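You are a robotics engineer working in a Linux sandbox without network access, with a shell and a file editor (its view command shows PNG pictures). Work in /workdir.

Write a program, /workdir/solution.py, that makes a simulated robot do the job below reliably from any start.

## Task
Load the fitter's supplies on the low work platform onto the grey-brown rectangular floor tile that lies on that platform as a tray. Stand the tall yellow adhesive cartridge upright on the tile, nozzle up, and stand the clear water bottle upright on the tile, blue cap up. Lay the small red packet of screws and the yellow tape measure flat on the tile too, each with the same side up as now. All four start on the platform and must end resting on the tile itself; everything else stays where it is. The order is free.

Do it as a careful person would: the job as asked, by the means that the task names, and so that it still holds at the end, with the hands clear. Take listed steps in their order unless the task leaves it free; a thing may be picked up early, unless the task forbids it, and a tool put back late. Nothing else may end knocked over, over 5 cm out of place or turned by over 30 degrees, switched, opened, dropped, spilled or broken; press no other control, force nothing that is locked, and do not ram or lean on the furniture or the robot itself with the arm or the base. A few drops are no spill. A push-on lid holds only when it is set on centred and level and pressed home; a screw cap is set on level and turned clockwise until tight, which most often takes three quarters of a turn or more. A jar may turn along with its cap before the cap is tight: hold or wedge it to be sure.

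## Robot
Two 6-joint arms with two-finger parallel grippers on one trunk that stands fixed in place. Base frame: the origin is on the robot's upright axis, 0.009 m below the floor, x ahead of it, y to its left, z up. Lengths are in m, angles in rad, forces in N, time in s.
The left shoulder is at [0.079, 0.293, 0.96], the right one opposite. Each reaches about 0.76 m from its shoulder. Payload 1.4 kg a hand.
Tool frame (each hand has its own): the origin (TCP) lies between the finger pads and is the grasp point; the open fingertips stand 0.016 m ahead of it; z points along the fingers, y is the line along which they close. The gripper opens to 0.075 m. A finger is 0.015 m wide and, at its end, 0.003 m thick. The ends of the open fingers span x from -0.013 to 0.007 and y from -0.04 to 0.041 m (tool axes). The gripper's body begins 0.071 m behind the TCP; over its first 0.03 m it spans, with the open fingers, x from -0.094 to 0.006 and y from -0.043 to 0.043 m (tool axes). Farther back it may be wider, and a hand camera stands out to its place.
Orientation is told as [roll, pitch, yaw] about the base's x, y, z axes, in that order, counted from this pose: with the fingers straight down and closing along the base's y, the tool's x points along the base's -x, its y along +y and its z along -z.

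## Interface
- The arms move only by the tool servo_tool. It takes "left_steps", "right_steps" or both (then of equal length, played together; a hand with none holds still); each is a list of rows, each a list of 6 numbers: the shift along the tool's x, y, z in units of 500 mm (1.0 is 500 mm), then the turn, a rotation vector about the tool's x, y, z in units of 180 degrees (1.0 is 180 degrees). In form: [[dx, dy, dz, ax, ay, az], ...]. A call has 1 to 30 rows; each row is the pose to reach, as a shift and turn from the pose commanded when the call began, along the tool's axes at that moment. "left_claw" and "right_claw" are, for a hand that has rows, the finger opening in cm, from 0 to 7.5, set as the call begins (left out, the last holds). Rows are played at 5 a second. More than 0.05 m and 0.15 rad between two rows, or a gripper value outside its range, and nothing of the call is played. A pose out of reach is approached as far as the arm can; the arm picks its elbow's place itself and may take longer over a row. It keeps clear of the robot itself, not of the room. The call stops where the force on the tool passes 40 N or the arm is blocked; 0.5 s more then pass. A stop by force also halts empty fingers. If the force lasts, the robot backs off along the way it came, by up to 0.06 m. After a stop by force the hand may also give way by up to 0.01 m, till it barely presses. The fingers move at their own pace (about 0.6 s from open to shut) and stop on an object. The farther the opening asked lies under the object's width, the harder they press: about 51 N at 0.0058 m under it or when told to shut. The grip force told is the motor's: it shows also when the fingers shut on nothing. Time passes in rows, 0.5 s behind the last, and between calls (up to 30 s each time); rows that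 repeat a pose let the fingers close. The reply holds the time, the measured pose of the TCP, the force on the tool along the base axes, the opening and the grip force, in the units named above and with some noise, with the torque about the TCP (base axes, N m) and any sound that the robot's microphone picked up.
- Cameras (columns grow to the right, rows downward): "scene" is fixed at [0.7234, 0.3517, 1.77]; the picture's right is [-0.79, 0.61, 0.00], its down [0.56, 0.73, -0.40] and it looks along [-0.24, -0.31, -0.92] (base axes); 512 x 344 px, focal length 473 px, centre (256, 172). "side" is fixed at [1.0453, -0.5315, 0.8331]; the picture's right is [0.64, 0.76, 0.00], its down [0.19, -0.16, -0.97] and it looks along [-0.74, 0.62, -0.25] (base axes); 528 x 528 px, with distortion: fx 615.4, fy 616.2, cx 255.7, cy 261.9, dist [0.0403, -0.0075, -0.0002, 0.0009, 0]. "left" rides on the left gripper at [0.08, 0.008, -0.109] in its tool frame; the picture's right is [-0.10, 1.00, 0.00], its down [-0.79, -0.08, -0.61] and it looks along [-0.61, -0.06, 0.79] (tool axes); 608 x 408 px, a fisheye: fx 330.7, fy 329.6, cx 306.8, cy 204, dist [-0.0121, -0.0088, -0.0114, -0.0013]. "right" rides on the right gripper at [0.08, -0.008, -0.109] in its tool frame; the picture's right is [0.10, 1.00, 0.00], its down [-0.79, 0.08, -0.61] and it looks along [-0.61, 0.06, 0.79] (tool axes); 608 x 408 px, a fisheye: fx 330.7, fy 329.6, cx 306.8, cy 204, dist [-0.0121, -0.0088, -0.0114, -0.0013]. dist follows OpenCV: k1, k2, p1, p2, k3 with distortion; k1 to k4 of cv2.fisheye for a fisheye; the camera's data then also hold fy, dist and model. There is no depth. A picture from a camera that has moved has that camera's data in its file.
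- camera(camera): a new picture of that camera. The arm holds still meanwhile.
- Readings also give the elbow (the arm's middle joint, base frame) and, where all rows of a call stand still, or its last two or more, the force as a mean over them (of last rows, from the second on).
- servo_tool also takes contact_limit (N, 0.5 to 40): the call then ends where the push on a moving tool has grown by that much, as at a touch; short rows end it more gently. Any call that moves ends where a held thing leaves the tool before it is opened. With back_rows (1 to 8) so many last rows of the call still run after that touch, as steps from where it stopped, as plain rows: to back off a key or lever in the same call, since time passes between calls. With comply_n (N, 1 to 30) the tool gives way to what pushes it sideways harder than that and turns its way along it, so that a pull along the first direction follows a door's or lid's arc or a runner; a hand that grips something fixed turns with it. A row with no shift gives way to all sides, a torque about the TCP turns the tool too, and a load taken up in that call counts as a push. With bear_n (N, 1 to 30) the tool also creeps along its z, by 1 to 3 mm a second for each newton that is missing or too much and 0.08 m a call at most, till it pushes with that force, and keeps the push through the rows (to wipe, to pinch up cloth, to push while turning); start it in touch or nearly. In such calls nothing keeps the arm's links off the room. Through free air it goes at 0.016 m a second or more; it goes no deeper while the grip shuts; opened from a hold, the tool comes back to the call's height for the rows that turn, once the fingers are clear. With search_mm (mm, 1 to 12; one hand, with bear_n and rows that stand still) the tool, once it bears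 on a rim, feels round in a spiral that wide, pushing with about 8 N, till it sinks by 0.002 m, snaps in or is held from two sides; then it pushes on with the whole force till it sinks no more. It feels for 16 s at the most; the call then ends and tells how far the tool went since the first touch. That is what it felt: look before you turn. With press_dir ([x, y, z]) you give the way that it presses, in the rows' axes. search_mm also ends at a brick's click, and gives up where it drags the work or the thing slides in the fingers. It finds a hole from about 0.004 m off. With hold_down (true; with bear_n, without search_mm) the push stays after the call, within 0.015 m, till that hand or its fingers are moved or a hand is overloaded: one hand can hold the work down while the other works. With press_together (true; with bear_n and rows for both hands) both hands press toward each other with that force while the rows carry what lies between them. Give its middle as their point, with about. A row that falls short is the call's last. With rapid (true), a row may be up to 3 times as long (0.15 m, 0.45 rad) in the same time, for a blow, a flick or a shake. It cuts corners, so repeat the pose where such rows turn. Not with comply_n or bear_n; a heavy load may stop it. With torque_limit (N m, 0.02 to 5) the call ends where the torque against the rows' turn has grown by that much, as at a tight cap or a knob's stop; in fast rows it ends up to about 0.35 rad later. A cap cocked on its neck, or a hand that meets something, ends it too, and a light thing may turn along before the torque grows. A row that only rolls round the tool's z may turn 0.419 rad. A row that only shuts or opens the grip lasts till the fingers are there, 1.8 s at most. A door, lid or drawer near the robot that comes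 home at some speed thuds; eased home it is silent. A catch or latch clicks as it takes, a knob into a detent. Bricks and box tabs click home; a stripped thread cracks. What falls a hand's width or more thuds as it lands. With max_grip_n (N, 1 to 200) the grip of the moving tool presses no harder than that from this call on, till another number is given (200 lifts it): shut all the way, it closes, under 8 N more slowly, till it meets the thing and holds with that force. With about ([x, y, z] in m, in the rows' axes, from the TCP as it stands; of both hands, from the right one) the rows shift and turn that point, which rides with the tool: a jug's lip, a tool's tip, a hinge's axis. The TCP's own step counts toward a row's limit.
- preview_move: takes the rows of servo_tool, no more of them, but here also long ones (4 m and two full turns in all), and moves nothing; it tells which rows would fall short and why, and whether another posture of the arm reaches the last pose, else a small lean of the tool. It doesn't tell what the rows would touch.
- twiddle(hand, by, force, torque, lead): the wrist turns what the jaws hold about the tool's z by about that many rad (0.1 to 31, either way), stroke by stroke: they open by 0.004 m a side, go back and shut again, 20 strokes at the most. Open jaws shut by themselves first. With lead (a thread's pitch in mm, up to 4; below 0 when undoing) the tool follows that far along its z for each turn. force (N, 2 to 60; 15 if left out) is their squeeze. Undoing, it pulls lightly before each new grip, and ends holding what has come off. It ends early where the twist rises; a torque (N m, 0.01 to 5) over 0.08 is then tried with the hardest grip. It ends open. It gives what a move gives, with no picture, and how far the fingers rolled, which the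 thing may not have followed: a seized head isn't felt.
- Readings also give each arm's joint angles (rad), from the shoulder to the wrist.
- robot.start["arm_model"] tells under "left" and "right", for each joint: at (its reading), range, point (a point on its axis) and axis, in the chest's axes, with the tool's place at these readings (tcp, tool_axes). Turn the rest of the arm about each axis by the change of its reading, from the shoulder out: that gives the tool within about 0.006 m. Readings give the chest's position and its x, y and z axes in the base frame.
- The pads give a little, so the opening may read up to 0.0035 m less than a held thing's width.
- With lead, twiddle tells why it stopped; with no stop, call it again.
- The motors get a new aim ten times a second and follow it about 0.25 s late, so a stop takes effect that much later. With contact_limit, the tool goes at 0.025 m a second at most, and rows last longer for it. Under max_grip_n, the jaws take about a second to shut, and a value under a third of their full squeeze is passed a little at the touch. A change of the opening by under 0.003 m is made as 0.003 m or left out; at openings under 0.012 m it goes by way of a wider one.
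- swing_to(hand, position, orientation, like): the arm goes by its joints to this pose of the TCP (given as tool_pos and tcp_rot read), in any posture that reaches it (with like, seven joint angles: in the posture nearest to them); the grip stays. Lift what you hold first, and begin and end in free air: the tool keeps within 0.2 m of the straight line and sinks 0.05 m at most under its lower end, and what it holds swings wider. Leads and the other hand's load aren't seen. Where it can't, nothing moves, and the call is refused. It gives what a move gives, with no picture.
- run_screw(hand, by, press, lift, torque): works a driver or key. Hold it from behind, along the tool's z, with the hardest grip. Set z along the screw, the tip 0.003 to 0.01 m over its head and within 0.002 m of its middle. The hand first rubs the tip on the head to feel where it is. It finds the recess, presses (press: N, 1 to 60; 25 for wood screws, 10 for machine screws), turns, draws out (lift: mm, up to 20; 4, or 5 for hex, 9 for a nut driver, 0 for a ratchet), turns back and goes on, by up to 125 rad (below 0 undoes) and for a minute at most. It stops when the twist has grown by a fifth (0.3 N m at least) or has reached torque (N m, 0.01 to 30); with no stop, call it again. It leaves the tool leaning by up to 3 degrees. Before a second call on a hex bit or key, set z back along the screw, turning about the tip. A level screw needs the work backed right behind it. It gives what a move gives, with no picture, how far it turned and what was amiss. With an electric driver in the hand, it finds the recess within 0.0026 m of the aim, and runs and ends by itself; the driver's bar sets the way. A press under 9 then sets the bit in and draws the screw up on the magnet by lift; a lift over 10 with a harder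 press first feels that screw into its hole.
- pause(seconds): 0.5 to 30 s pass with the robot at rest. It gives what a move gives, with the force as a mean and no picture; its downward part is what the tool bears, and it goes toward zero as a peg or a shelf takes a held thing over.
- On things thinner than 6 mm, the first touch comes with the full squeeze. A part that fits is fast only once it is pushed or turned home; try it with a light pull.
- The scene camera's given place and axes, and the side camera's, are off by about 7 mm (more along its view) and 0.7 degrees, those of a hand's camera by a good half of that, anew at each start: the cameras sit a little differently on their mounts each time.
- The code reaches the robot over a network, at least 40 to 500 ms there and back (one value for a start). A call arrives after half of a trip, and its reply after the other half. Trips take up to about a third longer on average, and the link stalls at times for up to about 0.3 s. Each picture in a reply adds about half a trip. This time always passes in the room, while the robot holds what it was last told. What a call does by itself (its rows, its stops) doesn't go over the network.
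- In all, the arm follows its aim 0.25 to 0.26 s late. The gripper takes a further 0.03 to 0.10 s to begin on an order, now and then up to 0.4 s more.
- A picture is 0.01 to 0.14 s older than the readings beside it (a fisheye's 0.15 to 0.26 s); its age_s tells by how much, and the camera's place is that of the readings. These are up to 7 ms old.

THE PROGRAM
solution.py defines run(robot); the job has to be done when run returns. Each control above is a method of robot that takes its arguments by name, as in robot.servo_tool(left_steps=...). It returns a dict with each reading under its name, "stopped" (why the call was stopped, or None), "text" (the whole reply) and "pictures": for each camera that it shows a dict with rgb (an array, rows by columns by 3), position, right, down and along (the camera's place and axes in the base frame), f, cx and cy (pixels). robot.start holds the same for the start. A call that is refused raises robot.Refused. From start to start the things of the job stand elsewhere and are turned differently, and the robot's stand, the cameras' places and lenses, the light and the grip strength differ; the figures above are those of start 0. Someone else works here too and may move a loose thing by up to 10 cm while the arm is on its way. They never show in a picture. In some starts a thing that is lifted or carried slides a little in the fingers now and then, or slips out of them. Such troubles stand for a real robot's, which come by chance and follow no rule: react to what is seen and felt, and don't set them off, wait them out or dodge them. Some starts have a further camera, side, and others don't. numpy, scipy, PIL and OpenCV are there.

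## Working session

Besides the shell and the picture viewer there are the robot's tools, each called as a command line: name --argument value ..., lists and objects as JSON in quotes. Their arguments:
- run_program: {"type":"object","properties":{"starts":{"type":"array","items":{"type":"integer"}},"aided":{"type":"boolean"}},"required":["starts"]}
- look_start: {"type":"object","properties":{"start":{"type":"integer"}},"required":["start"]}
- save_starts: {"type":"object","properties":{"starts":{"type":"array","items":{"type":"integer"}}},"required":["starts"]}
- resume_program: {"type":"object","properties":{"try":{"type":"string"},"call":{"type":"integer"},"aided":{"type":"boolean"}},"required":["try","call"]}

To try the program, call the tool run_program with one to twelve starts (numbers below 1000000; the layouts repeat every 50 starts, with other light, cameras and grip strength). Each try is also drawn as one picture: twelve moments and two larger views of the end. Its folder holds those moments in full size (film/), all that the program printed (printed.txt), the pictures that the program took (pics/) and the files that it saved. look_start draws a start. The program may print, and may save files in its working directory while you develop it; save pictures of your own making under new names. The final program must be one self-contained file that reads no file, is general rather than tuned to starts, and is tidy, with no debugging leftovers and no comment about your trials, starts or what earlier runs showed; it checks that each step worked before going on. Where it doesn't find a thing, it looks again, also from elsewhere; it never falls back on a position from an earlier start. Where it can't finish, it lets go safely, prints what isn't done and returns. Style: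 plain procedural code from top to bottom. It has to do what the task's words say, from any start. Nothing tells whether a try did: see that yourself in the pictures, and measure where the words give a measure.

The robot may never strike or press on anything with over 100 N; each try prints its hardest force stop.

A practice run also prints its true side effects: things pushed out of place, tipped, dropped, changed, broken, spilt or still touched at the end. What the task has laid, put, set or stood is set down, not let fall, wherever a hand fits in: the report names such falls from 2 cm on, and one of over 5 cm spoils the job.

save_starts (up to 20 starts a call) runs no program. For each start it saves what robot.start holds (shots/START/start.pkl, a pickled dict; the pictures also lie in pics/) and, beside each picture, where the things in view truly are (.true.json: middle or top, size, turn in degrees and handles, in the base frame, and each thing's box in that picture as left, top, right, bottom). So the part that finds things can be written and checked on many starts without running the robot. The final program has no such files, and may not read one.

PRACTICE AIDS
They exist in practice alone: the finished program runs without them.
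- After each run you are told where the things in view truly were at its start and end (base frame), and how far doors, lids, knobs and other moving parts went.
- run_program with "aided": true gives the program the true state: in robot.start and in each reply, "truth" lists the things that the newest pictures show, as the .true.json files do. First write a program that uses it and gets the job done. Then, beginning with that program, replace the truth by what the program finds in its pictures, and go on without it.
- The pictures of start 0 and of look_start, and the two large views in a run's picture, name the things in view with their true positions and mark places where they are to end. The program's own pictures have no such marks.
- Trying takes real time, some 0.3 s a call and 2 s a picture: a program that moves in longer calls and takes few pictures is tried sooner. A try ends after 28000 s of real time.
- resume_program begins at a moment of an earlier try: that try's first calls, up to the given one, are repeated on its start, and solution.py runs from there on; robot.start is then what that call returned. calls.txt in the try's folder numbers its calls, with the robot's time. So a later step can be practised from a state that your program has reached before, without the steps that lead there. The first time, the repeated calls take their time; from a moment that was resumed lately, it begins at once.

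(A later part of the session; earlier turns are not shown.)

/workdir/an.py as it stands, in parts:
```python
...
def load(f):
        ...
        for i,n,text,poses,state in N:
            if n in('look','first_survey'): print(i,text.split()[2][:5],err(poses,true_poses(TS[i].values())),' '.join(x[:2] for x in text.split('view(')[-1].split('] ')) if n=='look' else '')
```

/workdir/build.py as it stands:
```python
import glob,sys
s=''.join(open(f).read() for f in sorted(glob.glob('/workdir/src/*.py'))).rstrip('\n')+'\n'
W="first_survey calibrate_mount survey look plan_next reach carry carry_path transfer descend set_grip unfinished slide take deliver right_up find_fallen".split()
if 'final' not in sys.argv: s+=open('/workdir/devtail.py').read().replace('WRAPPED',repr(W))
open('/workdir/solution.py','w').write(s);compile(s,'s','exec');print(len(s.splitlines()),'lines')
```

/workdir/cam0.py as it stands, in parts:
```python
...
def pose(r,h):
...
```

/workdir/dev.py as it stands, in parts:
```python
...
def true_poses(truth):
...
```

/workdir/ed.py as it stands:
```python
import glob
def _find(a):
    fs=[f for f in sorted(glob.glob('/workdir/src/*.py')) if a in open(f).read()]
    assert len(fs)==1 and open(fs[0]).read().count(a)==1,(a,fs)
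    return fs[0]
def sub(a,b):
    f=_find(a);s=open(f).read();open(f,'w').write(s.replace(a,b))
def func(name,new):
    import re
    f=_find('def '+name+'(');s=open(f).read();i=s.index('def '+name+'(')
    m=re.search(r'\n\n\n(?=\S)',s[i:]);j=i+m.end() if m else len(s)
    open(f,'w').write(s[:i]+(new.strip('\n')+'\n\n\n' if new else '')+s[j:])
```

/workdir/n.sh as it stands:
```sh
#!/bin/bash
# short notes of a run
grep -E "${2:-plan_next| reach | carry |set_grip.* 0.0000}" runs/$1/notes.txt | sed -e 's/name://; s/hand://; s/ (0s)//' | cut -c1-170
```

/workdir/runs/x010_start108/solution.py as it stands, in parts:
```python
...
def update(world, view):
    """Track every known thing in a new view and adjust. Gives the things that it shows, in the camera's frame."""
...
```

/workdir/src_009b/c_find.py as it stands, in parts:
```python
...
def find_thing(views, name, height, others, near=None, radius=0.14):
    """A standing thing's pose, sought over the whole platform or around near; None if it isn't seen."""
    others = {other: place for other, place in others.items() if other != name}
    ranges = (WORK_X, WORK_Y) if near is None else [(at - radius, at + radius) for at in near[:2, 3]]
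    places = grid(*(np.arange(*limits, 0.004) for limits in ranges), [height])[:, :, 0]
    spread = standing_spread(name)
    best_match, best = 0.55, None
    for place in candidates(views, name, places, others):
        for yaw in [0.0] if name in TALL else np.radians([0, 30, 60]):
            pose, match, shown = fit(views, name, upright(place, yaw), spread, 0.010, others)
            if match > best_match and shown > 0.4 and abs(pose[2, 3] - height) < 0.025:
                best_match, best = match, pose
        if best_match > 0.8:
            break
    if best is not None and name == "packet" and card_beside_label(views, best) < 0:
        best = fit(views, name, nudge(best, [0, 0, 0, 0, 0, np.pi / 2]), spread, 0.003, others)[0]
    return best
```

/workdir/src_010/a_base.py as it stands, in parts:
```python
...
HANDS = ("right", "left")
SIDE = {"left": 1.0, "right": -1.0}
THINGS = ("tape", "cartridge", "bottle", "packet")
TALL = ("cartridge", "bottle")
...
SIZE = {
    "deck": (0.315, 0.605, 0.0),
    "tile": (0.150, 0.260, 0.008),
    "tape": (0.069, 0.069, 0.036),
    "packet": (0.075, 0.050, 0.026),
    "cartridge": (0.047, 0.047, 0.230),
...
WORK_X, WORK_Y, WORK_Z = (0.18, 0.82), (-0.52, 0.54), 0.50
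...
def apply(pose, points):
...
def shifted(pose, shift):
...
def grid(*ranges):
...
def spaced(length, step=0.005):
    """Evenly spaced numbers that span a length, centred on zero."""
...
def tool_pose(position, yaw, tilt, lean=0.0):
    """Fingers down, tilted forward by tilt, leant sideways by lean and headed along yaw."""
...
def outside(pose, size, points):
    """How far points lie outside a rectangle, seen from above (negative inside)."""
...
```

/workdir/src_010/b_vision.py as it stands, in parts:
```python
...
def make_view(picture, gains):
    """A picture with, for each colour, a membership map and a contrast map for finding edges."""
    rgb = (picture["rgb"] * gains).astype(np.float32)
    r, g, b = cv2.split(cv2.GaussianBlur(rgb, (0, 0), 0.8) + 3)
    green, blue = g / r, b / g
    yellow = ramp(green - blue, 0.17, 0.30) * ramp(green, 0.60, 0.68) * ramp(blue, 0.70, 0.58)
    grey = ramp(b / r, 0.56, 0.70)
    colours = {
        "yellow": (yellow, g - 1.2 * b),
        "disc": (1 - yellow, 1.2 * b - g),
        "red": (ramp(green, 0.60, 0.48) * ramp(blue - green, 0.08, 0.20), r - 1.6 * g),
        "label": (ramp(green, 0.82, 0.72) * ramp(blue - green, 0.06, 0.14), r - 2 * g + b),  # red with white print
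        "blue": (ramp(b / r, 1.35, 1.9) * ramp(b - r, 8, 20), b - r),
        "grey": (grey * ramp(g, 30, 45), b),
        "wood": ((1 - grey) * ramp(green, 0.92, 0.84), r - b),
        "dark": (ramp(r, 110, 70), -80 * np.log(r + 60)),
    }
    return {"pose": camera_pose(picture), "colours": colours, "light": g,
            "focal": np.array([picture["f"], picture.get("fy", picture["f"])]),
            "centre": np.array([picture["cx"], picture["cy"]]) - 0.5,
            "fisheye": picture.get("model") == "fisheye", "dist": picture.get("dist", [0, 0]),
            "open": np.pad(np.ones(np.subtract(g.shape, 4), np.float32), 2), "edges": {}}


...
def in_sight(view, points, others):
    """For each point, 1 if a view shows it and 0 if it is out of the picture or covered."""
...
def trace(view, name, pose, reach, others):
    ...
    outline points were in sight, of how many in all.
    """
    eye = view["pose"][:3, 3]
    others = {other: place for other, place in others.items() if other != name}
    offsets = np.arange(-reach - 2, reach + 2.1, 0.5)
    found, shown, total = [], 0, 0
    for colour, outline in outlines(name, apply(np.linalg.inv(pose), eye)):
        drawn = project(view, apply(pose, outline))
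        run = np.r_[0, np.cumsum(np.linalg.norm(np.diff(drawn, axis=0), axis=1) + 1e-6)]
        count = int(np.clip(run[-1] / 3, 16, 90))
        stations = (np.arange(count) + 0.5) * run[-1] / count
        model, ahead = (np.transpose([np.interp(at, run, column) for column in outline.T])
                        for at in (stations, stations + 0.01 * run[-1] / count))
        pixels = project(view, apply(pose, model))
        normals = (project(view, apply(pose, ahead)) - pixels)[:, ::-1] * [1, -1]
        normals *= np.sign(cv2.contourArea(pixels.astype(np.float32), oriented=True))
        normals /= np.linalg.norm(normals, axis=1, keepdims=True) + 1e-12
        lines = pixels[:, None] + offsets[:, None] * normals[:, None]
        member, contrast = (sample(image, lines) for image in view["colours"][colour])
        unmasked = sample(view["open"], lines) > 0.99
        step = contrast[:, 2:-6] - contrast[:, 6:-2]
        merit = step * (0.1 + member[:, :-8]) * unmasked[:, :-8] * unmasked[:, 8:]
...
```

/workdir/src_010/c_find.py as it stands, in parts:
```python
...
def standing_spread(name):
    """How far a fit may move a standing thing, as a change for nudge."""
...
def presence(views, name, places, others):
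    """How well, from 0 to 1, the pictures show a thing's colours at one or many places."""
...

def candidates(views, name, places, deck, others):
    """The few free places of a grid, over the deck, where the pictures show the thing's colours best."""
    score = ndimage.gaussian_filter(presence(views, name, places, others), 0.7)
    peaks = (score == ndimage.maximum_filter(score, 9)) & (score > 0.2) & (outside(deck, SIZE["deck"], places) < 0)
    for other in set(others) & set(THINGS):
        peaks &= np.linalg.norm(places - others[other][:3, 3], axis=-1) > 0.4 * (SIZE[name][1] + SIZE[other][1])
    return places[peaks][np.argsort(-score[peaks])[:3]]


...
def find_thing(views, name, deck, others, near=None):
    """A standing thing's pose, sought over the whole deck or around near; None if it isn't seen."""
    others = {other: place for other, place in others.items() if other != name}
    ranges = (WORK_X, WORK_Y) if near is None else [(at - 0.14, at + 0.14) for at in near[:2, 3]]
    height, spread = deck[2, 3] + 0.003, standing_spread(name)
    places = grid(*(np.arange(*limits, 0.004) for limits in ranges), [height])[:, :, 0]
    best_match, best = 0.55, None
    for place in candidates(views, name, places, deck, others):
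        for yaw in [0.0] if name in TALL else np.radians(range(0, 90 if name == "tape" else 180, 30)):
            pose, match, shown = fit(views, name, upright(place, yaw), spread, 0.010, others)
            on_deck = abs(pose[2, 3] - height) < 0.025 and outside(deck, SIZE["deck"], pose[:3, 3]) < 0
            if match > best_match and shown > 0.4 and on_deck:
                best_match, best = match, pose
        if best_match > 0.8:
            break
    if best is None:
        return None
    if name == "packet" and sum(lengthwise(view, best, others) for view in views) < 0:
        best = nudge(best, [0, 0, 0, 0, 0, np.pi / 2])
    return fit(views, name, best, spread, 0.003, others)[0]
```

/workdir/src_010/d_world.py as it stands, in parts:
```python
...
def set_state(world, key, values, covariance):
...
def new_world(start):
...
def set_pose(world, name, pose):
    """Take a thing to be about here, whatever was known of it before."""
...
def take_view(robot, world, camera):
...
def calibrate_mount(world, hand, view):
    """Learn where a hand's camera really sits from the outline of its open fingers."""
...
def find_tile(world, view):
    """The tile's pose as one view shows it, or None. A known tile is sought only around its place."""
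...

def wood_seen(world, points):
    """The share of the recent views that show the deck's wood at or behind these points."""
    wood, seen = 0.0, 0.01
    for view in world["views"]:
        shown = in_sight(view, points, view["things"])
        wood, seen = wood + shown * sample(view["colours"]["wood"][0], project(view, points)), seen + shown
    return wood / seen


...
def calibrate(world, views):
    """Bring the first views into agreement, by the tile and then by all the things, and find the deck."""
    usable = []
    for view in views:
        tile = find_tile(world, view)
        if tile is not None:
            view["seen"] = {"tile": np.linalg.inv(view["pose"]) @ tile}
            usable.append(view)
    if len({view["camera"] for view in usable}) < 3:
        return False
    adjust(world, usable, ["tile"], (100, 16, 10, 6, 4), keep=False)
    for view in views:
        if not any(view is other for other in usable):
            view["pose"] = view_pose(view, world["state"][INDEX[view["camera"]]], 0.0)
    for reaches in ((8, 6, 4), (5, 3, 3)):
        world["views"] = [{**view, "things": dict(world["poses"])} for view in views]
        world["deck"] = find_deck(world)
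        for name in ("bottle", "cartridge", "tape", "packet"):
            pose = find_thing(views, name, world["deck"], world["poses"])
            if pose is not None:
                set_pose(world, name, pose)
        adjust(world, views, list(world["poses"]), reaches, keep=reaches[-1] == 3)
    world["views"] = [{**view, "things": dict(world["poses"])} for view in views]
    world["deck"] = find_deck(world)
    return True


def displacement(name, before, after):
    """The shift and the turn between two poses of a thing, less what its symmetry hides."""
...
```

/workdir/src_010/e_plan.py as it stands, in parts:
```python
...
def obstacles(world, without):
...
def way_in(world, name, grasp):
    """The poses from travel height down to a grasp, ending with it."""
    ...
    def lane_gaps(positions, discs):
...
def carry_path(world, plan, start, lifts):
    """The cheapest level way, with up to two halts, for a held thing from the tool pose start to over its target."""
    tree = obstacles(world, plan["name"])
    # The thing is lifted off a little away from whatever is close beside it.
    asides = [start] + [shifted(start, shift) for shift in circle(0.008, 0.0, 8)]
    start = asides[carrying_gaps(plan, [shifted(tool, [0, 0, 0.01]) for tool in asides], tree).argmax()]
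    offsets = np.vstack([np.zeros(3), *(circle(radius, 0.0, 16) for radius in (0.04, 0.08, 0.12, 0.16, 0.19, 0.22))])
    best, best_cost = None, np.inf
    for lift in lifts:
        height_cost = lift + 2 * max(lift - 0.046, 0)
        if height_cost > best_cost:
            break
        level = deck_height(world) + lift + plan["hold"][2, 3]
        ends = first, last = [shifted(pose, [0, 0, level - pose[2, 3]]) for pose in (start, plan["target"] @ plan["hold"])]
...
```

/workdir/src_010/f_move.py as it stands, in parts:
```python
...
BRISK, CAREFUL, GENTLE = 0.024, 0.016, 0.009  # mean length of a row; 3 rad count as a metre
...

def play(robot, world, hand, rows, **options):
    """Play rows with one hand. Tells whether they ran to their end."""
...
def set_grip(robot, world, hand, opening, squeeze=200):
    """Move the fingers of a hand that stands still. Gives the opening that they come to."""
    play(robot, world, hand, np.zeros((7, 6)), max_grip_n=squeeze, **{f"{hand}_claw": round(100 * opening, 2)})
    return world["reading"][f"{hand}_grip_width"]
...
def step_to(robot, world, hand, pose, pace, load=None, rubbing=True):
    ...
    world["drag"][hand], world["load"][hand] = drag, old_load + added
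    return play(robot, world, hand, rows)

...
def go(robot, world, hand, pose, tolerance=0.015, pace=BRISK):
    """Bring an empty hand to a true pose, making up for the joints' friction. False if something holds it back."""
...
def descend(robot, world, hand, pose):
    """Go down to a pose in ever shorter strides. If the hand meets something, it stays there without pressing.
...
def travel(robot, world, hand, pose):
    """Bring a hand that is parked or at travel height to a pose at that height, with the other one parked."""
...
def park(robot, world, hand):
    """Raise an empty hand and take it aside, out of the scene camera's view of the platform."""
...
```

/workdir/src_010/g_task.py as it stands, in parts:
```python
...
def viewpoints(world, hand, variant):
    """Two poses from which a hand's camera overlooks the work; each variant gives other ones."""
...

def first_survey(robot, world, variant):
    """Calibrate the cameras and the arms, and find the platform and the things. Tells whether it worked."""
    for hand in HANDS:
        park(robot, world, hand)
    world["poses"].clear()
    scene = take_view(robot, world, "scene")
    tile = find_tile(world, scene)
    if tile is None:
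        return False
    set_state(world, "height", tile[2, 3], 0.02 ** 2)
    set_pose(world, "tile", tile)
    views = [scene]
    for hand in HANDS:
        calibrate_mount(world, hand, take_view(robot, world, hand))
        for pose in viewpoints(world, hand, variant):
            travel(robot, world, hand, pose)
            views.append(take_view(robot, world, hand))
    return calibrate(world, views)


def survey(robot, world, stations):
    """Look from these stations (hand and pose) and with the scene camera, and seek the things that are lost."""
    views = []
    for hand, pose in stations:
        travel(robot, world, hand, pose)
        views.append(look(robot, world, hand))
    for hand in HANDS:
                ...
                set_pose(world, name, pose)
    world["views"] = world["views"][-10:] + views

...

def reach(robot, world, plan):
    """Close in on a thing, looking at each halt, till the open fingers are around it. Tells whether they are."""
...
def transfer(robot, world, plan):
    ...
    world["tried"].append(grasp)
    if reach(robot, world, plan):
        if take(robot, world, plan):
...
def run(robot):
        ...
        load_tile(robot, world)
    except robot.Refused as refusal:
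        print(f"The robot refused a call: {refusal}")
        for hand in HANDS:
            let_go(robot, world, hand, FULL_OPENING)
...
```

```bash
cd /workdir && python - <<'E'
from ed import *
func('candidates','''
def candidates(views, name, deck, others, near):
    """The few free places on the deck where the pictures show the thing's colours best."""
    places = apply(deck, grid(*(spaced(side, 0.004) for side in SIZE["deck"][:2]), [0.003])[:, :, 0])
    score = ndimage.gaussian_filter(presence(views, name, places, others), 0.7)
    peaks = (score == ndimage.maximum_filter(score, 9)) & (score > 0.2)
    if near is not None:
        peaks &= np.linalg.norm(places - near[:3, 3], axis=-1) < 0.16
    for other in set(others) & set(THINGS):
        peaks &= np.linalg.norm(places - others[other][:3, 3], axis=-1) > 0.4 * (SIZE[name][1] + SIZE[other][1])
    return places[peaks][np.argsort(-score[peaks])[:3]]
''')
sub('''    ranges = (WORK_X, WORK_Y) if near is None else [(at - 0.14, at + 0.14) for at in near[:2, 3]]
    height, spread = deck[2, 3] + 0.003, standing_spread(name)
    places = grid(*(np.arange(*limits, 0.004) for limits in ranges), [height])[:, :, 0]
    best_match, best = 0.55, None
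    for place in candidates(views, name, places, deck, others):
''','''    spread = standing_spread(name)
    best_match, best = 0.55, None
    for place in candidates(views, name, deck, others, near):
''')
sub('abs(pose[2, 3] - height) < 0.025','abs(pose[2, 3] - place[2]) < 0.025')
sub('''def wood_seen(''','''def remembered(view, things):
    """The little that is kept of a view, to tell the bare deck from what lies on it."""
    colours = {colour: view["colours"][colour][:1] for colour in ("wood", "grey", "yellow", "label")}
    return {**view, "colours": colours, "things": dict(things)}


def wood_seen(''')
sub('''        world["views"] = [{**view, "things": dict(world["poses"])} for view in views]
        world["deck"]''','''        world["views"] = [remembered(view, world["poses"]) for view in views]
        world["deck"]''')
sub('[{**view, "things": dict(world["poses"])} for view in views]','[remembered(view, world["poses"]) for view in views]')
sub('world["views"][-10:] + views','world["views"][-10:] + [remembered(view, view["things"]) for view in views]')
sub(', 2), "edges": {}}',', 2)}')
E
grep -n '"edges"' src/*.py; export OMP_NUM_THREADS=1; python t_mem.py 010_start61;  (python t_fd.py 0 packet tape bottle > /tmp/a0 & python t_fd.py 1 packet tape bottle > /tmp/a1; wait);  cat /tmp/a0 /tmp/a1 | cut -c1-630 | sed 's/array//' | head -40; cat ev.py pe.py; mv runs/010_start108 runs/x010_start108; python ev.py '010*'
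```

```text
All four things are on the tile.
{'take_view': (26, 77), 'held': 107.702978, 'find_tile': (3, 84), 'adjust': (1, 84), 'find_deck': (6, 84), 'find_thing': (50, 84), 'clutter': (9, 77), 'grasps': (0, 78), 'arrange': (5, 31), 'carry_path': (1, 78)} 130.5 278.592
008_start11 32 left tape none 1.00  0.52
009_start53 216 left tape none 0.49  0.49
009_start53 230 left tape none 0.48  0.51
009_start55 34 right packet wrong 0.47 (([4., 0., 3.]), 88) 0.60
009_start55 83 right packet none 0.44  0.53
009_start55 246 left tape none 0.46  0.47
[(('bottle', False, 'ok'), 87), (('bottle', True, 'ok'), 94), (('packet', False, 'none'), 1), (('packet', False, 'ok'), 109), (('packet', False, 'wrong'), 1), (('packet', True, 'ok'), 91), (('tape', False, 'none'), 4), (('tape', False, 'ok'), 85), (('tape', True, 'ok'), 90)] 65.48413825035095
008_start14 64 right packet wrong 0.53 (([ 2., -1.,  5.]), 88) 0.85
[(('bottle', False, 'ok'), 65), (('bottle', True, 'ok'), 80), (('packet', False, 'ok'), 74), (('packet', False, 'wrong'), 1), (('packet', True, 'ok'), 76), (('tape', False, 'ok'), 68), (('tape', True, 'ok'), 77)] 50.09693717956543
from an import *
# events of aided runs: moves by others, slides in the hand, stops, placing errors
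for f in sorted(sum([glob.glob('runs/'+a) for a in sys.argv[1:]],[])):
    L,N,TS=load(f);out=[];held=None
    g=lambda i,n:[v for k,v in TS[i].items() if NAMES.get(k)==n]
    for i in range(1,len(L)):
        n,k,r=L[i]
        h='left' if 'left_steps' in k else 'right'
        if r.get('stopped'): out.append('%d STOP %s'%(i,r['stopped'][:70]))
        if n=='servo_tool' and h+'_claw' in k:
            if k[h+'_claw']==0 and not held:
                P=read_tool(r,h);held=min([x for x in THINGS if g(i,x)],key=lambda x:np.linalg.norm((g(i,x)[0]['centre']-P[:3,3])[:2]));rel=None;i0=i;mt=0;w0=r[h+'_grip_width']
            elif held and k[h+'_claw']>0:
                a,b=g(i-1,held)[0],g(i,held)[0]
                out.append('%d-%d %s%s w%.0f t%d,%d d%.0f'%(i0,i,held[:2],h[0].upper(),w0*1000,mt,a['tilt'],1000*(a['centre'][2]-b['centre'][2])));held=None;continue
        for x in ('tile',)+THINGS:
            if not g(i-1,x): continue
            a,b=g(i-1,x)[0],g(i,x)[0];d=np.subtract(b['centre'],a['centre'])
            if x==held:
                if n!='servo_tool': continue
                P=read_tool(r,h);q=turn([0,0,-yaw_of(P)])@(b['centre']-P[:3,3]);mt=max(mt,b['tilt'])
                if rel is not None and np.linalg.norm(q-rel)>.007: out.append('%d SLIDE %s %s tilt %d'%(i,x[:2],((q-rel)*1000).round(),b['tilt']))
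                rel=q
            elif np.linalg.norm(d)>.004: out.append('%d MOVED %s %s tilt %d%s'%(i,x[:2],(d*1000).round(),b['tilt'],' tcp-dist %.0f'%(1000*np.linalg.norm(np.subtract(r[h+'_tool_pos'],a['centre']))) if n=='servo_tool' else ''))
    print(f[5:],'; '.join(out))
from an import *
# placing errors: estimate after the next survey minus target
for f in sorted(sum([glob.glob('runs/'+a) for a in sys.argv[1:]],[])):
    N=pickle.load(open(f+'/notes.pkl','rb'));o='';tg=None;ok=False
    for i,n,text,poses,state in N:
        if n=='plan_next' and 'target' in text:
            nm=text.split('name:')[1].split()[0];h=text.split('hand:')[1][0];tg=np.array(text.split('target:[')[1].split()[:2],float);ok=False
        if n=='carry': ok=True
        if n=='transfer' and ok and nm in poses: a=poses[nm][:2,3]*1000-tg
        if n=='survey' and ok and nm in poses: o+=' %s%s(%.0f %.0f|%.0f %.0f)'%(nm[:2],h.upper(),*a,*(poses[nm][:2,3]*1000-tg));ok=False
    print(f[5:],o)
010_start106 37-58 taR w68 t1,0 d0; 87-107 caL w48 t0,0 d0; 134-155 boR w30 t1,0 d0; 193 SLIDE pa [-5. 12.  8.] tilt 1; 186-213 paR w48 t1,0 d0
010_start112 35-56 taR w70 t1,0 d0; 88 SLIDE ca [4. 8. 2.] tilt 1; 83-102 caR w47 t1,0 d0; 130-152 boL w30 t1,1 d0; 186 SLIDE pa [10.  2. -1.] tilt 1; 179-202 paL w49 t1,0 d0; 231-256 paR w49 t1,0 d0
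010_start117 37-55 taR w68 t1,0 d0; 82-105 caR w48 t1,0 d0; 134-158 boR w30 t1,0 d0; 195 SLIDE pa [10.  1.  2.] tilt 1; 190-213 paL w48 t2,0 d0; 215 MOVED pa [-4.  4.  0.] tilt 0 tcp-dist 23; 241-261 paR w49 t1,0 d0
010_start52 39-60 taR w68 t1,1 d0; 86-109 caR w47 t1,1 d0; 138-163 boR w29 t1,1 d0; 199 SLIDE pa [12.  8. -0.] tilt 1; 192-213 paL w48 t1,0 d0
010_start56 37-58 taR w68 t1,0 d0; 87-107 caL w47 t1,0 d0; 135-156 boR w29 t2,0 d0; 194 SLIDE pa [ 0. -1. -8.] tilt 3; 200 SLIDE pa [-4. 16.  9.] tilt 2; 191-217 paR w49 t3,1 d1
010_start61 43 SLIDE ta [ 5. -7. -2.] tilt 1; 36-55 taR w68 t1,0 d0; 81-101 caR w47 t2,1 d0; 128-147 boR w29 t1,0 d0; 174-199 paL w48 t1,0 d0
010_start64 35-56 taR w70 t1,0 d0; 82-103 caR w48 t1,1 d0; 133-154 boL w29 t1,0 d0; 191 SLIDE pa [4. 6. 1.] tilt 0; 184-208 paL w48 t1,0 d0; 244 SLIDE pa [3. 8. 4.] tilt 0; 246 SLIDE pa [9. 5. 1.] tilt 0; 239-263 paR w48 t1,0 d0
010_start65 35-54 taR w68 t1,0 d0; 80-102 caR w47 t1,0 d0; 131-154 boR w30 t1,0 d0; 173 MOVED pa [-59.  22.   0.] tilt 0 tcp-dist 55; 202 SLIDE pa [ 8. -0.  2.] tilt 1; 197-218 paR w48 t1,0 d0
010_start66 35-54 taR w70 t1,1 d1; 80-102 caL w47 t1,1 d0; 130-151 boR w30 t1,0 d1; 178-203 paL w49 t1,0 d1
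010_start68 51-70 taR w68 t3,2 d1; 102 SLIDE ca [8. 4. 1.] tilt 0; 97-118 caR w48 t1,0 d0; 157 SLIDE bo [-3.  3. -7.] tilt 1; 148-175 boR w29 t2,0 d0; 205-228 paL w49 t2,1 d0
010_start69 41-60 taR w68 t2,0 d0; 88-111 caR w48 t1,1 d0; 143-164 boR w30 t1,0 d0; 201 SLIDE pa [ 1.  8. -4.] tilt 1; 203 STOP stopped in row 18 (left hand): the held thing left the tool; the comma; 203 SLIDE pa [-28.  10. -33.] tilt 0; 205 SLIDE pa [  4.  -1. -25.] tilt 0; 208 SLIDE pa [-0.  0. -7.] tilt 0; 209 SLIDE pa [ 1. -1. -7.] tilt 0; 210 SLIDE pa [ -2.   0. -10.] tilt 0; 211 SLIDE pa [ 20.  -1. -75.] tilt 0; 212 SLIDE pa [   2.    1. -107.] tilt 0; 194-213 paL w52 t1,0 d0; 238-259 paL w48 t1,0 d0
```

```bash
cd /workdir && python build.py final && awk 'length>120{print FILENAME":"FNR": "length": "$0}' solution.py; python - <<'E'
import ast,re,collections
s=open('solution.py').read();t=ast.parse(s)
loads=collections.Counter(n.id for n in ast.walk(t) if isinstance(n,ast.Name) and isinstance(n.ctx,ast.Load))
for n in t.body:
    names=[n.name] if isinstance(n,ast.FunctionDef) else [x.id for g in n.targets for x in ast.walk(g) if isinstance(x,ast.Name)] if isinstance(n,ast.Assign) else [a.asname or a.name for a in n.names] if isinstance(n,(ast.Import,ast.ImportFrom)) else []
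    for k in names:
        if not loads[k]: print('unused',k)
    if isinstance(n,ast.FunctionDef):
        l={x.id for x in ast.walk(n) if isinstance(x,ast.Name) and isinstance(x.ctx,ast.Load)}
        st={x.id for x in ast.walk(n) if isinstance(x,ast.Name) and isinstance(x.ctx,ast.Store)}|{x.arg for x in ast.walk(n) if isinstance(x,ast.arg)}
        if st-l-{'_'}: print(n.name,'unused local',st-l-{'_'})
        sh=st&{m.name for m in t.body if isinstance(m,ast.FunctionDef)}
        if sh: print(n.name,'shadows',sh)
for k,c in collections.Counter(re.findall(r'"(\w+)"',s)).items():
    if c==1: print(k,end=' ')
E
grep -nEi "truth|open\(|pickle|trial|start [0-9]|debug" solution.py
```

```text
1625 lines
solution.py:1070: 122:             margins.append(-outside(tile, SIZE["tile"], discs[0]).max(1) - discs[1] - (0.004 if name in TALL else -0.002))
solution.py:1081: 125:                 lane = np.minimum(lane, lane_gaps(positions, there[other]) - (0.055 if other in TALL else SIZE[name][1] / 2))
solution.py:1122: 121:     free = (outside(world["poses"]["tile"], SIZE["tile"], spots) > 0.058) & (tree.query(spots + [0, 0, 0.02])[0] > 0.065)
solution.py:1211: 123:         ends = first, last = [shifted(pose, [0, 0, level - pose[2, 3]]) for pose in (start, plan["target"] @ plan["hold"])]
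solution.py:1465: 124:     """Leave a grasp, or the way to it, upward to travel height; in short strides while the fingers are beside the thing."""
solution.py:1492: 126:     return go(robot, world, hand, way_in(world, name, grasp)[2], 0.002, GENTLE) and descend(robot, world, hand, grasp) < 0.005
solution.py:1531: 122:     """A target, a little farther from its nearest neighbour. If it lay on the tile, then at this pose, it stays on it."""
trace shadows {'run', 'reach'}
view_pose shadows {'play'}
adjust shadows {'play', 'reach'}
bit chuck handle ij down along position fy cx cy model nearest xyz tool basis clutter first_view 
```

```bash
cd /workdir && python - <<'E'
from ed import *
import re,glob
sub('''            margins.append(-outside(tile, SIZE["tile"], discs[0]).max(1) - discs[1] - (0.004 if name in TALL else -0.002))
''','''            border = 0.004 if name in TALL else -0.002
            margins.append(-outside(tile, SIZE["tile"], discs[0]).max(1) - discs[1] - border)
''')
sub('''                lane = np.minimum(lane, lane_gaps(positions, there[other]) - (0.055 if other in TALL else SIZE[name][1] / 2))
''','''                half_width = 0.055 if other in TALL else SIZE[name][1] / 2
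                lane = np.minimum(lane, lane_gaps(positions, there[other]) - half_width)
''')
sub('''    free = (outside(world["poses"]["tile"], SIZE["tile"], spots) > 0.058) & (tree.query(spots + [0, 0, 0.02])[0] > 0.065)
''','''    free = outside(world["poses"]["tile"], SIZE["tile"], spots) > 0.058
    free &= tree.query(spots + [0, 0, 0.02])[0] > 0.065
''')
sub('''        ends = first, last = [shifted(pose, [0, 0, level - pose[2, 3]]) for pose in (start, plan["target"] @ plan["hold"])]
''','''        ends = first, last = [shifted(pose, [0, 0, level - pose[2, 3]]) for pose in (start, goal)]
''')
sub('''    tree = obstacles(world, plan["name"])
''','''    tree, goal = obstacles(world, plan["name"]), plan["target"] @ plan["hold"]
''')
sub('"""Leave a grasp, or the way to it, upward to travel height; in short strides while the fingers are beside the thing."""','"""Leave a grasp, or the way to it, upward to travel height; in short strides while beside the thing."""')
sub('''    return go(robot, world, hand, way_in(world, name, grasp)[2], 0.002, GENTLE) and descend(robot, world, hand, grasp) < 0.005
''','''    return (go(robot, world, hand, way_in(world, name, grasp)[2], 0.002, GENTLE)
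            and descend(robot, world, hand, grasp) < 0.005)
''')
sub('"""A target, a little farther from its nearest neighbour. If it lay on the tile, then at this pose, it stays on it."""','"""A target, a little farther from its nearest neighbour. One on the tile follows it from its former pose."""')
sub('def reach(robot','def close_in(robot');sub('if reach(robot, world, plan)','if close_in(robot, world, plan)')
sub('def play(robot','def play_rows(robot');sub('return play(robot','return play_rows(robot')
sub('''    play(robot, world, hand, np.zeros((7, 6)), max_grip_n''','''    play_rows(robot, world, hand, np.zeros((7, 6)), max_grip_n''')
sub('''        run = np.r_[0, np.cumsum(np.linalg.norm(np.diff(drawn, axis=0), axis=1) + 1e-6)]
        count = int(np.clip(run[-1] / 3, 16, 90))
        stations = (np.arange(count) + 0.5) * run[-1] / count
        model, ahead = (np.transpose([np.interp(at, run, column) for column in outline.T])
                        for at in (stations, stations + 0.01 * run[-1] / count))
''','''        way = np.r_[0, np.cumsum(np.linalg.norm(np.diff(drawn, axis=0), axis=1) + 1e-6)]
        count = int(np.clip(way[-1] / 3, 16, 90))
        stations = (np.arange(count) + 0.5) * way[-1] / count
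        model, ahead = (np.transpose([np.interp(at, way, column) for column in outline.T])
                        for at in (stations, stations + 0.01 * way[-1] / count))
''')
E
sed -i 's/plan_next reach carry/plan_next close_in carry/' build.py; sed -i 's/| reach |/| close_in |/' n.sh
cat > t_occ.py <<'E'
from an import *
S={}
for f in sorted(glob.glob('runs/0*')):
    if f>='runs/005': S[int(f.split('start')[1])]=f
for s,f in sorted(S.items()):
    L,N,TS=load(f);w=new_world(L[0][2]);i=[i for i in range(len(L)) if L[i][0]=='camera'][0];w['reading']=L[i-1][2]
    class R:
        def camera(s,camera): return L[i][2]
    v=take_view(R(),w,'scene');TP=true_poses(TS[20].values());e=v['pose'][:3,3];d=e-[.5,0,.5]
    print(s,e.round(2),'az %.0f el %.0f'%(np.degrees(np.arctan2(d[1],d[0])),np.degrees(np.arctan2(d[2],np.hypot(*d[:2])))),'%.2f'%in_sight(v,apply(TP['tile'],grid(spaced(.15),spaced(.26),[0.])),{}).mean(),''.join('%d'%in_sight(v,apply(TP[n],[[0,0,SIZE[n][2]]]),{})[0] for n in THINGS),end=' || ')
E
python t_occ.py
```

```text
1 [0.63 0.06 1.46] az 23 el 82 1.00 1111 || 2 [ 0.13 -0.    1.81] az -179 el 74 1.00 1111 || 3 [ 0.69 -0.13  1.45] az -34 el 76 1.00 1111 || 4 [ 0.15 -0.02  1.46] az -177 el 70 1.00 1111 || 5 [ 0.49 -0.09  1.47] az -95 el 85 1.00 1111 || 6 [ 0.62 -0.21  1.42] az -62 el 75 1.00 1111 || 7 [0.21 0.07 1.49] az 167 el 73 1.00 1111 || 8 [0.11 0.08 1.46] az 168 el 68 1.00 1111 || 9 [ 0.4  -0.14  1.49] az -126 el 80 1.00 1111 || 10 [ 0.21 -0.12  1.46] az -158 el 72 1.00 1111 || 11 [0.26 0.   1.47] az 179 el 76 1.00 1111 || 12 [ 0.65 -0.15  1.47] az -45 el 77 1.00 1111 || 13 [ 0.28 -0.12  1.48] az -152 el 76 1.00 1111 || 14 [ 0.57 -0.27  1.48] az -76 el 74 1.00 1111 || 15 [ 0.15 -0.08  1.5 ] az -168 el 70 1.00 1111 || 16 [0.47 0.15 1.48] az 102 el 81 1.00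 1111 || 17 [0.71 0.02 1.47] az 4 el 78 1.00 1111 || 18 [ 0.18 -0.14  1.47] az -156 el 70 1.00 1111 || 19 [0.47 0.05 1.49] az 125 el 86 1.00 1111 || 50 [ 0.74 -0.03  1.45] az -6 el 76 1.00 1111 || 51 [ 0.71 -0.14  1.42] az -34 el 74 1.00 1111 || 52 [0.14 0.06 1.47] az 170 el 70 1.00 1111 || 53 [ 0.27 -0.08  1.51] az -160 el 76 1.00 1111 || 54 [ 0.19 -0.02  1.47] az -176 el 72 1.00 1111 || 55 [ 0.7  -0.01  1.44] az -4 el 78 1.00 1111 || 56 [0.04 0.06 1.43] az 172 el 63 1.00 1111 || 57 [ 0.24 -0.06  1.49] az -166 el 75 1.00 1111 || 58 [ 0.15 -0.02  1.48] az -177 el 70 1.00 1111 || 59 [ 0.23 -0.11  1.49] az -157 el 73 1.00 1111 || 60 [ 0.57 -0.03  1.48] az -24 el 85 1.00 1111 || 61 [ 0.34 -0.23  1.45] az -125 el 74 1.00 1111 || 62 [0.43 0.17 1.52] az 114 el 80 1.00 1111 || 63 [0.62 0.18 1.46] az 56 el 77 1.00 1111 || 64 [ 0.81 -0.15  1.8 ] az -26 el 75 1.00 1111 || 65 [ 0.3  -0.15  1.52] az -143 el 76 1.00 1111 || 66 [ 0.23 -0.03  1.46] az -174 el 74 1.00 1111 || 67 [ 0.65 -0.07  1.48] az -26 el 80 1.00 1111 || 68 [ 0.16 -0.1   1.48] az -163 el 70 1.00 1111 || 69 [0.65 0.22 1.43] az 56 el 74 1.00 1111 || 106 [ 0.61 -0.05  1.44] az -22 el 83 1.00 1111 || 112 [0.66 0.13 1.48] az 40 el 78 1.00 1111 || 117 [0.69 0.14 1.45] az 35 el 76 1.00 1111 || 
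```

```bash
cd /workdir && python - <<'E'
from ed import *
func('first_survey','''
def first_survey(robot, world, variant):
    """Calibrate the cameras and the arms, and find the platform and the things. Tells whether it worked.

    Each variant seeks the tile with another camera and then looks from other viewpoints.
    """
    world["poses"].clear()
    set_state(world, "height", WORK_Z, 0.02 ** 2)
    for hand in HANDS:
        park(robot, world, hand)
    views = [take_view(robot, world, "scene")]
    seeker = ("scene", *HANDS)[variant % 3]
    if seeker in HANDS:
        travel(robot, world, seeker, tool_pose([0.38, 0.05 * SIDE[seeker] - 0.05, WORK_Z + 0.36], 0.0, 0.1))
    tile = find_tile(world, take_view(robot, world, seeker) if seeker in HANDS else views[0])
    if tile is None:
        return False
    set_state(world, "height", tile[2, 3], 0.02 ** 2)
    set_pose(world, "tile", tile)
    for hand in HANDS:
        calibrate_mount(world, hand, take_view(robot, world, hand))
        for pose in viewpoints(world, hand, variant):
            travel(robot, world, hand, pose)
            views.append(take_view(robot, world, hand))
    return calibrate(world, views)
''')
sub('''    if len({view["camera"] for view in usable}) < 3:''','''    if not set(HANDS) <= {view["camera"] for view in usable}:''')
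sub('''    except robot.Refused as refusal:
        print(f"The robot refused a call: {refusal}")
''','''    except (robot.Refused, np.linalg.LinAlgError) as trouble:
        print(f"The work had to stop: {trouble}")
''')
E
cat > t_ht.py <<'E'
from an import *
D=pickle.load(open('surveys.pkl','rb'))
for s,(L,TP) in list(D.items()):
    if s==56: continue
    cams=[i for i in range(len(L)) if L[i][0]=='camera'];o='%d'%s
    for a in (2,5):
        w=new_world(L[0][2]);i=cams[a];w['reading']=L[i-1][2]
        class R:
            def camera(s,camera): return L[i][2]
        t=find_tile(w,take_view(R(),w,L[i][1]['camera']))
        o+=' none' if t is None else ' (%.0f %.0f %.0f)'%tuple(displacement('tile',TP['tile'],t)[0]*1000)
        i=cams[a-1];w['reading']=[x for x in L[:i] if x[0]!='camera'][-1][2];o+='' if calibrate_mount(w,L[i][1]['camera'],take_view(R(),w,L[i][1]['camera'])) else ' MOUNT?'
    print(o,end=' | ')
E
python t_ht.py; grep -h calibrate_mount runs/010*/notes.txt | grep -c True;  grep -h calibrate_mount runs/010*/notes.txt | grep -c False
```

```text
1 (17 16 11) (-0 -3 -4) | 2 (3 14 4) (-2 -27 11) | 3 (-11 -16 -13) none | 4 (-11 4 -3) (4 8 -12) | 5 (11 -10 5) (14 -1 3) | 6 (5 -7 11) (8 -14 1) | 10 (22 10 7) (0 6 -6) | 12 (8 26 3) (5 3 2) | 13 (-5 0 7) (10 -6 8) | 17 (14 -11 -3) (30 -31 3) | 19 (14 15 -0) (-3 -2 -5) | 7 (5 13 6) (18 11 -2) | 8 (14 -4 4) (-5 35 -22) | 9 (-5 0 6) (-13 -6 -8) | 57 (-3 7 3) (14 4 -4) | 58 (-1 -9 2) (-4 34 -15) | 59 (-2 -2 -1) (-19 -6 -11) | 11 (20 6 12) (-16 11 -7) | 14 (36 17 20) (-4 -18 9) | 15 (8 2 -2) (-56 26 -10) | 16 (1 -6 1) (23 4 18) | 18 (15 18 9) (-3 -10 6) | 51 (14 14 15) (-5 9 3) | 50 (-12 -4 -10) (26 -11 11) | 53 (-21 -16 -4) none | 54 (-4 8 -10) (4 5 -13) | 55 (13 -8 1) (15 -2 -0) | 60 (18 9 13) (3 0 -2) | 62 (9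 20 7) (12 0 -2) | 63 (-10 5 1) (10 -8 2) | 67 (2 -11 2) (18 -17 19) | 22
0
```

```bash
cd /workdir && python build.py && cat >> solution.py <<'E'


def load_tile(robot, world):
    for variant in (1, 2):
        fresh = new_world(robot.start)
        world.update({k: fresh[k] for k in ("state", "covariance", "mount")})
        print(variant, first_survey(robot, world, variant), {k: v[:3, 3].round(3).tolist() for k, v in world["poses"].items()})
E
```

```text
1709 lines
```

run_program --starts '[103,115]' --aided true

```text
start 103: the program ran to its end; ended at 107 s after 47 calls; force stops 0; side effects: none; picture: runs/011_start103/film.png
truly, at the start (base frame, m): grab adhesive cartridge middle [0.392, 0.008, 0.612], turned -17.0 degrees; old floor tile middle [0.558, -0.09, 0.501], turned -101.0 degrees; water bottle middle [0.393, 0.148, 0.607], turned 16.0 degrees; long screws packet middle [0.504, 0.166, 0.51], turned -94.0 degrees; tape measure middle [0.376, -0.114, 0.515], turned 9.0 degrees; tape hook middle [0.396, -0.141, 0.515], slid to -0.0 (shut 0.0, open 0.055); impact driver chuck middle [0.553, 0.136, 0.524], turned to -0.0 degrees (shut 0.0, open 360.0); hop-up platform middle [0.5, 0.066, 0.436], turned -95.0 degrees; wall plug middle [0.421, 0.294, 0.502], turned -86.0 degrees; wall plug middle [0.43, 0.294, 0.502], turned -90.0 degrees; wall plug middle [0.439, 0.294, 0.502], turned -92.0 degrees; wall plug middle [0.448, 0.295, 0.502], turned -90.0 degrees; open bag of wall plugs middle [0.453, 0.312, 0.518], turned -1.0 degrees; wall plug middle [0.458, 0.295, 0.502], turned -86.0 degrees; wall plug middle [0.467, 0.295, 0.502], turned -87.0 degrees; impact driver trigger middle [0.599, 0.184, 0.527], slid to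 -0.0 (shut 0.0, open 0.007)
truly, at the end (base frame, m): grab adhesive cartridge middle [0.392, 0.008, 0.612], turned -17.0 degrees; old floor tile middle [0.558, -0.09, 0.501], turned -101.0 degrees; water bottle middle [0.393, 0.148, 0.607], turned 16.0 degrees; long screws packet middle [0.504, 0.166, 0.51], turned -94.0 degrees; tape measure middle [0.376, -0.114, 0.515], turned 9.0 degrees; wall plug middle [0.42, 0.328, 0.502], turned -91.0 degrees; wall plug middle [0.429, 0.328, 0.502], turned -91.0 degrees; wall plug middle [0.439, 0.328, 0.502], turned -88.0 degrees; open bag of wall plugs middle [0.453, 0.312, 0.518], turned -1.0 degrees; wall plug middle [0.448, 0.329, 0.502], turned -86.0 degrees; wall plug middle [0.457, 0.329, 0.502], turned -88.0 degrees; wall plug middle [0.421, 0.294, 0.502], turned -86.0 degrees; wall plug middle [0.466, 0.329, 0.502], turned -92.0 degrees; wall plug middle [0.43, 0.294, 0.502], turned -90.0 degrees; wall plug middle [0.475, 0.329, 0.502], turned -91.0 degrees
truly, parts that move: tape hook slides from 0 (shut) to 55 (open) mm: -0 at the start, -0 to -0 on the way, -0 at the end; impact driver chuck turns from 0 (shut) to 360 (open) degrees: -0 at the start, -0 to -0 on the way, -0 at the end; impact driver trigger slides from 0 (shut) to 7 (open) mm: -0 at the start, -0 to -0 on the way, -0 at the end; hop-up right leg lock slides from 0 (shut) to 7 (open) mm: -0 at the start, -0 to -0 on the way, -0 at the end; impact driver direction switch turns from 0 (shut) to 50 (open) degrees: 0 at the start, 0 to 0 on the way, 0 at the end
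1 True {'tile': [0.558, -0.091, 0.495], 'bottle': [0.393, 0.149, 0.496], 'cartridge': [0.392, 0.009, 0.496], 'tape': [0.375, -0.114, 0.496], 'packet': [0.505, 0.166, 0.496]}
2 True {'tile': [0.561, -0.092, 0.495], 'bottle': [0.397, 0.147, 0.496], 'cartridge': [0.395, 0.007, 0.496], 'tape': [0.379, -0.116, 0.496], 'packet': [0.508, 0.164, 0.496]}
Not on the tile: tape, cartridge, bottle, packet.

start 115: the program ran to its end; ended at 110 s after 45 calls; force stops 0; side effects: none; picture: runs/011_start115/film.png
truly, at the start (base frame, m): grab adhesive cartridge middle [0.364, -0.018, 0.606], turned -36.0 degrees; old floor tile middle [0.519, -0.196, 0.495], turned 109.0 degrees; water bottle middle [0.353, 0.064, 0.601], turned 76.0 degrees; long screws packet middle [0.463, 0.059, 0.504], turned 164.0 degrees; tape measure middle [0.339, -0.132, 0.509], turned -112.0 degrees; tape hook middle [0.306, -0.135, 0.509], slid to -0.0 (shut 0.0, open 0.055); wall plug middle [0.407, 0.181, 0.496], turned -89.0 degrees; impact driver chuck middle [0.53, 0.015, 0.519], turned to -0.0 degrees (shut 0.0, open 360.0); wall plug middle [0.416, 0.18, 0.496], turned -93.0 degrees; wall plug middle [0.425, 0.18, 0.496], turned -95.0 degrees; open bag of wall plugs middle [0.44, 0.197, 0.512], turned -4.0 degrees; wall plug middle [0.435, 0.18, 0.496], turned -93.0 degrees; wall plug middle [0.444, 0.179, 0.496], turned -90.0 degrees; wall plug middle [0.453, 0.179, 0.496], turned -90.0 degrees; wall plug middle [0.462, 0.179, 0.496], turned -93.0 degrees; wall plug middle [0.408, 0.215, 0.496], turned -95.0 degrees
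truly, at the end (base frame, m): grab adhesive cartridge middle [0.364, -0.018, 0.606], turned -36.0 degrees; old floor tile middle [0.519, -0.196, 0.495], turned 109.0 degrees; water bottle middle [0.353, 0.064, 0.601], turned 76.0 degrees; long screws packet middle [0.463, 0.059, 0.504], turned 164.0 degrees; tape measure middle [0.339, -0.132, 0.509], turned -112.0 degrees
truly, parts that move: tape hook slides from 0 (shut) to 55 (open) mm: -0 at the start, -0 to -0 on the way, -0 at the end; impact driver chuck turns from 0 (shut) to 360 (open) degrees: -0 at the start, -0 to -0 on the way, -0 at the end; hop-up right leg lock slides from 0 (shut) to 7 (open) mm: -0 at the start, -0 to -0 on the way, -0 at the end; impact driver direction switch turns from 0 (shut) to 50 (open) degrees: 0 at the start, 0 to 0 on the way, 0 at the end; impact driver trigger slides from 0 (shut) to 7 (open) mm: -0 at the start, -0 to -0 on the way, -0 at the end
1 True {'tile': [0.518, -0.195, 0.49], 'bottle': [0.353, 0.065, 0.49], 'cartridge': [0.363, -0.017, 0.49], 'tape': [0.337, -0.131, 0.491], 'packet': [0.462, 0.06, 0.49]}
2 True {'tile': [0.517, -0.194, 0.489], 'bottle': [0.352, 0.067, 0.489], 'cartridge': [0.362, -0.016, 0.489], 'tape': [0.337, -0.129, 0.49], 'packet': [0.462, 0.061, 0.49]}
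Not on the tile: tape, cartridge, bottle, packet.
```

```bash
cd /workdir && python build.py final && cp -r src src_012 && awk 'length>120' solution.py | wc -l && tail -n 22 solution.py && md5sum solution.py
```

```text
1635 lines
0
        if plan is None:
            setbacks += 1
            full_survey(robot, world, setbacks)
        else:
            setbacks = 0
            attempts[plan["name"]] += 1
            transfer(robot, world, plan)
            survey(robot, world, [(plan["hand"], viewpoints(world, plan["hand"], 0)[0])])


def run(robot):
    world = new_world(robot.start)
    try:
        load_tile(robot, world)
    except (robot.Refused, np.linalg.LinAlgError) as trouble:
        print(f"The work had to stop: {trouble}")
        for hand in HANDS:
            let_go(robot, world, hand, FULL_OPENING)
    for hand in HANDS:
        park(robot, world, hand)
    waiting = unfinished(world)
    print(f"Not on the tile: {', '.join(waiting)}." if waiting else "All four things are on the tile.")
b8dd5fafc5c899851388f0abf6098c6c  solution.py
```

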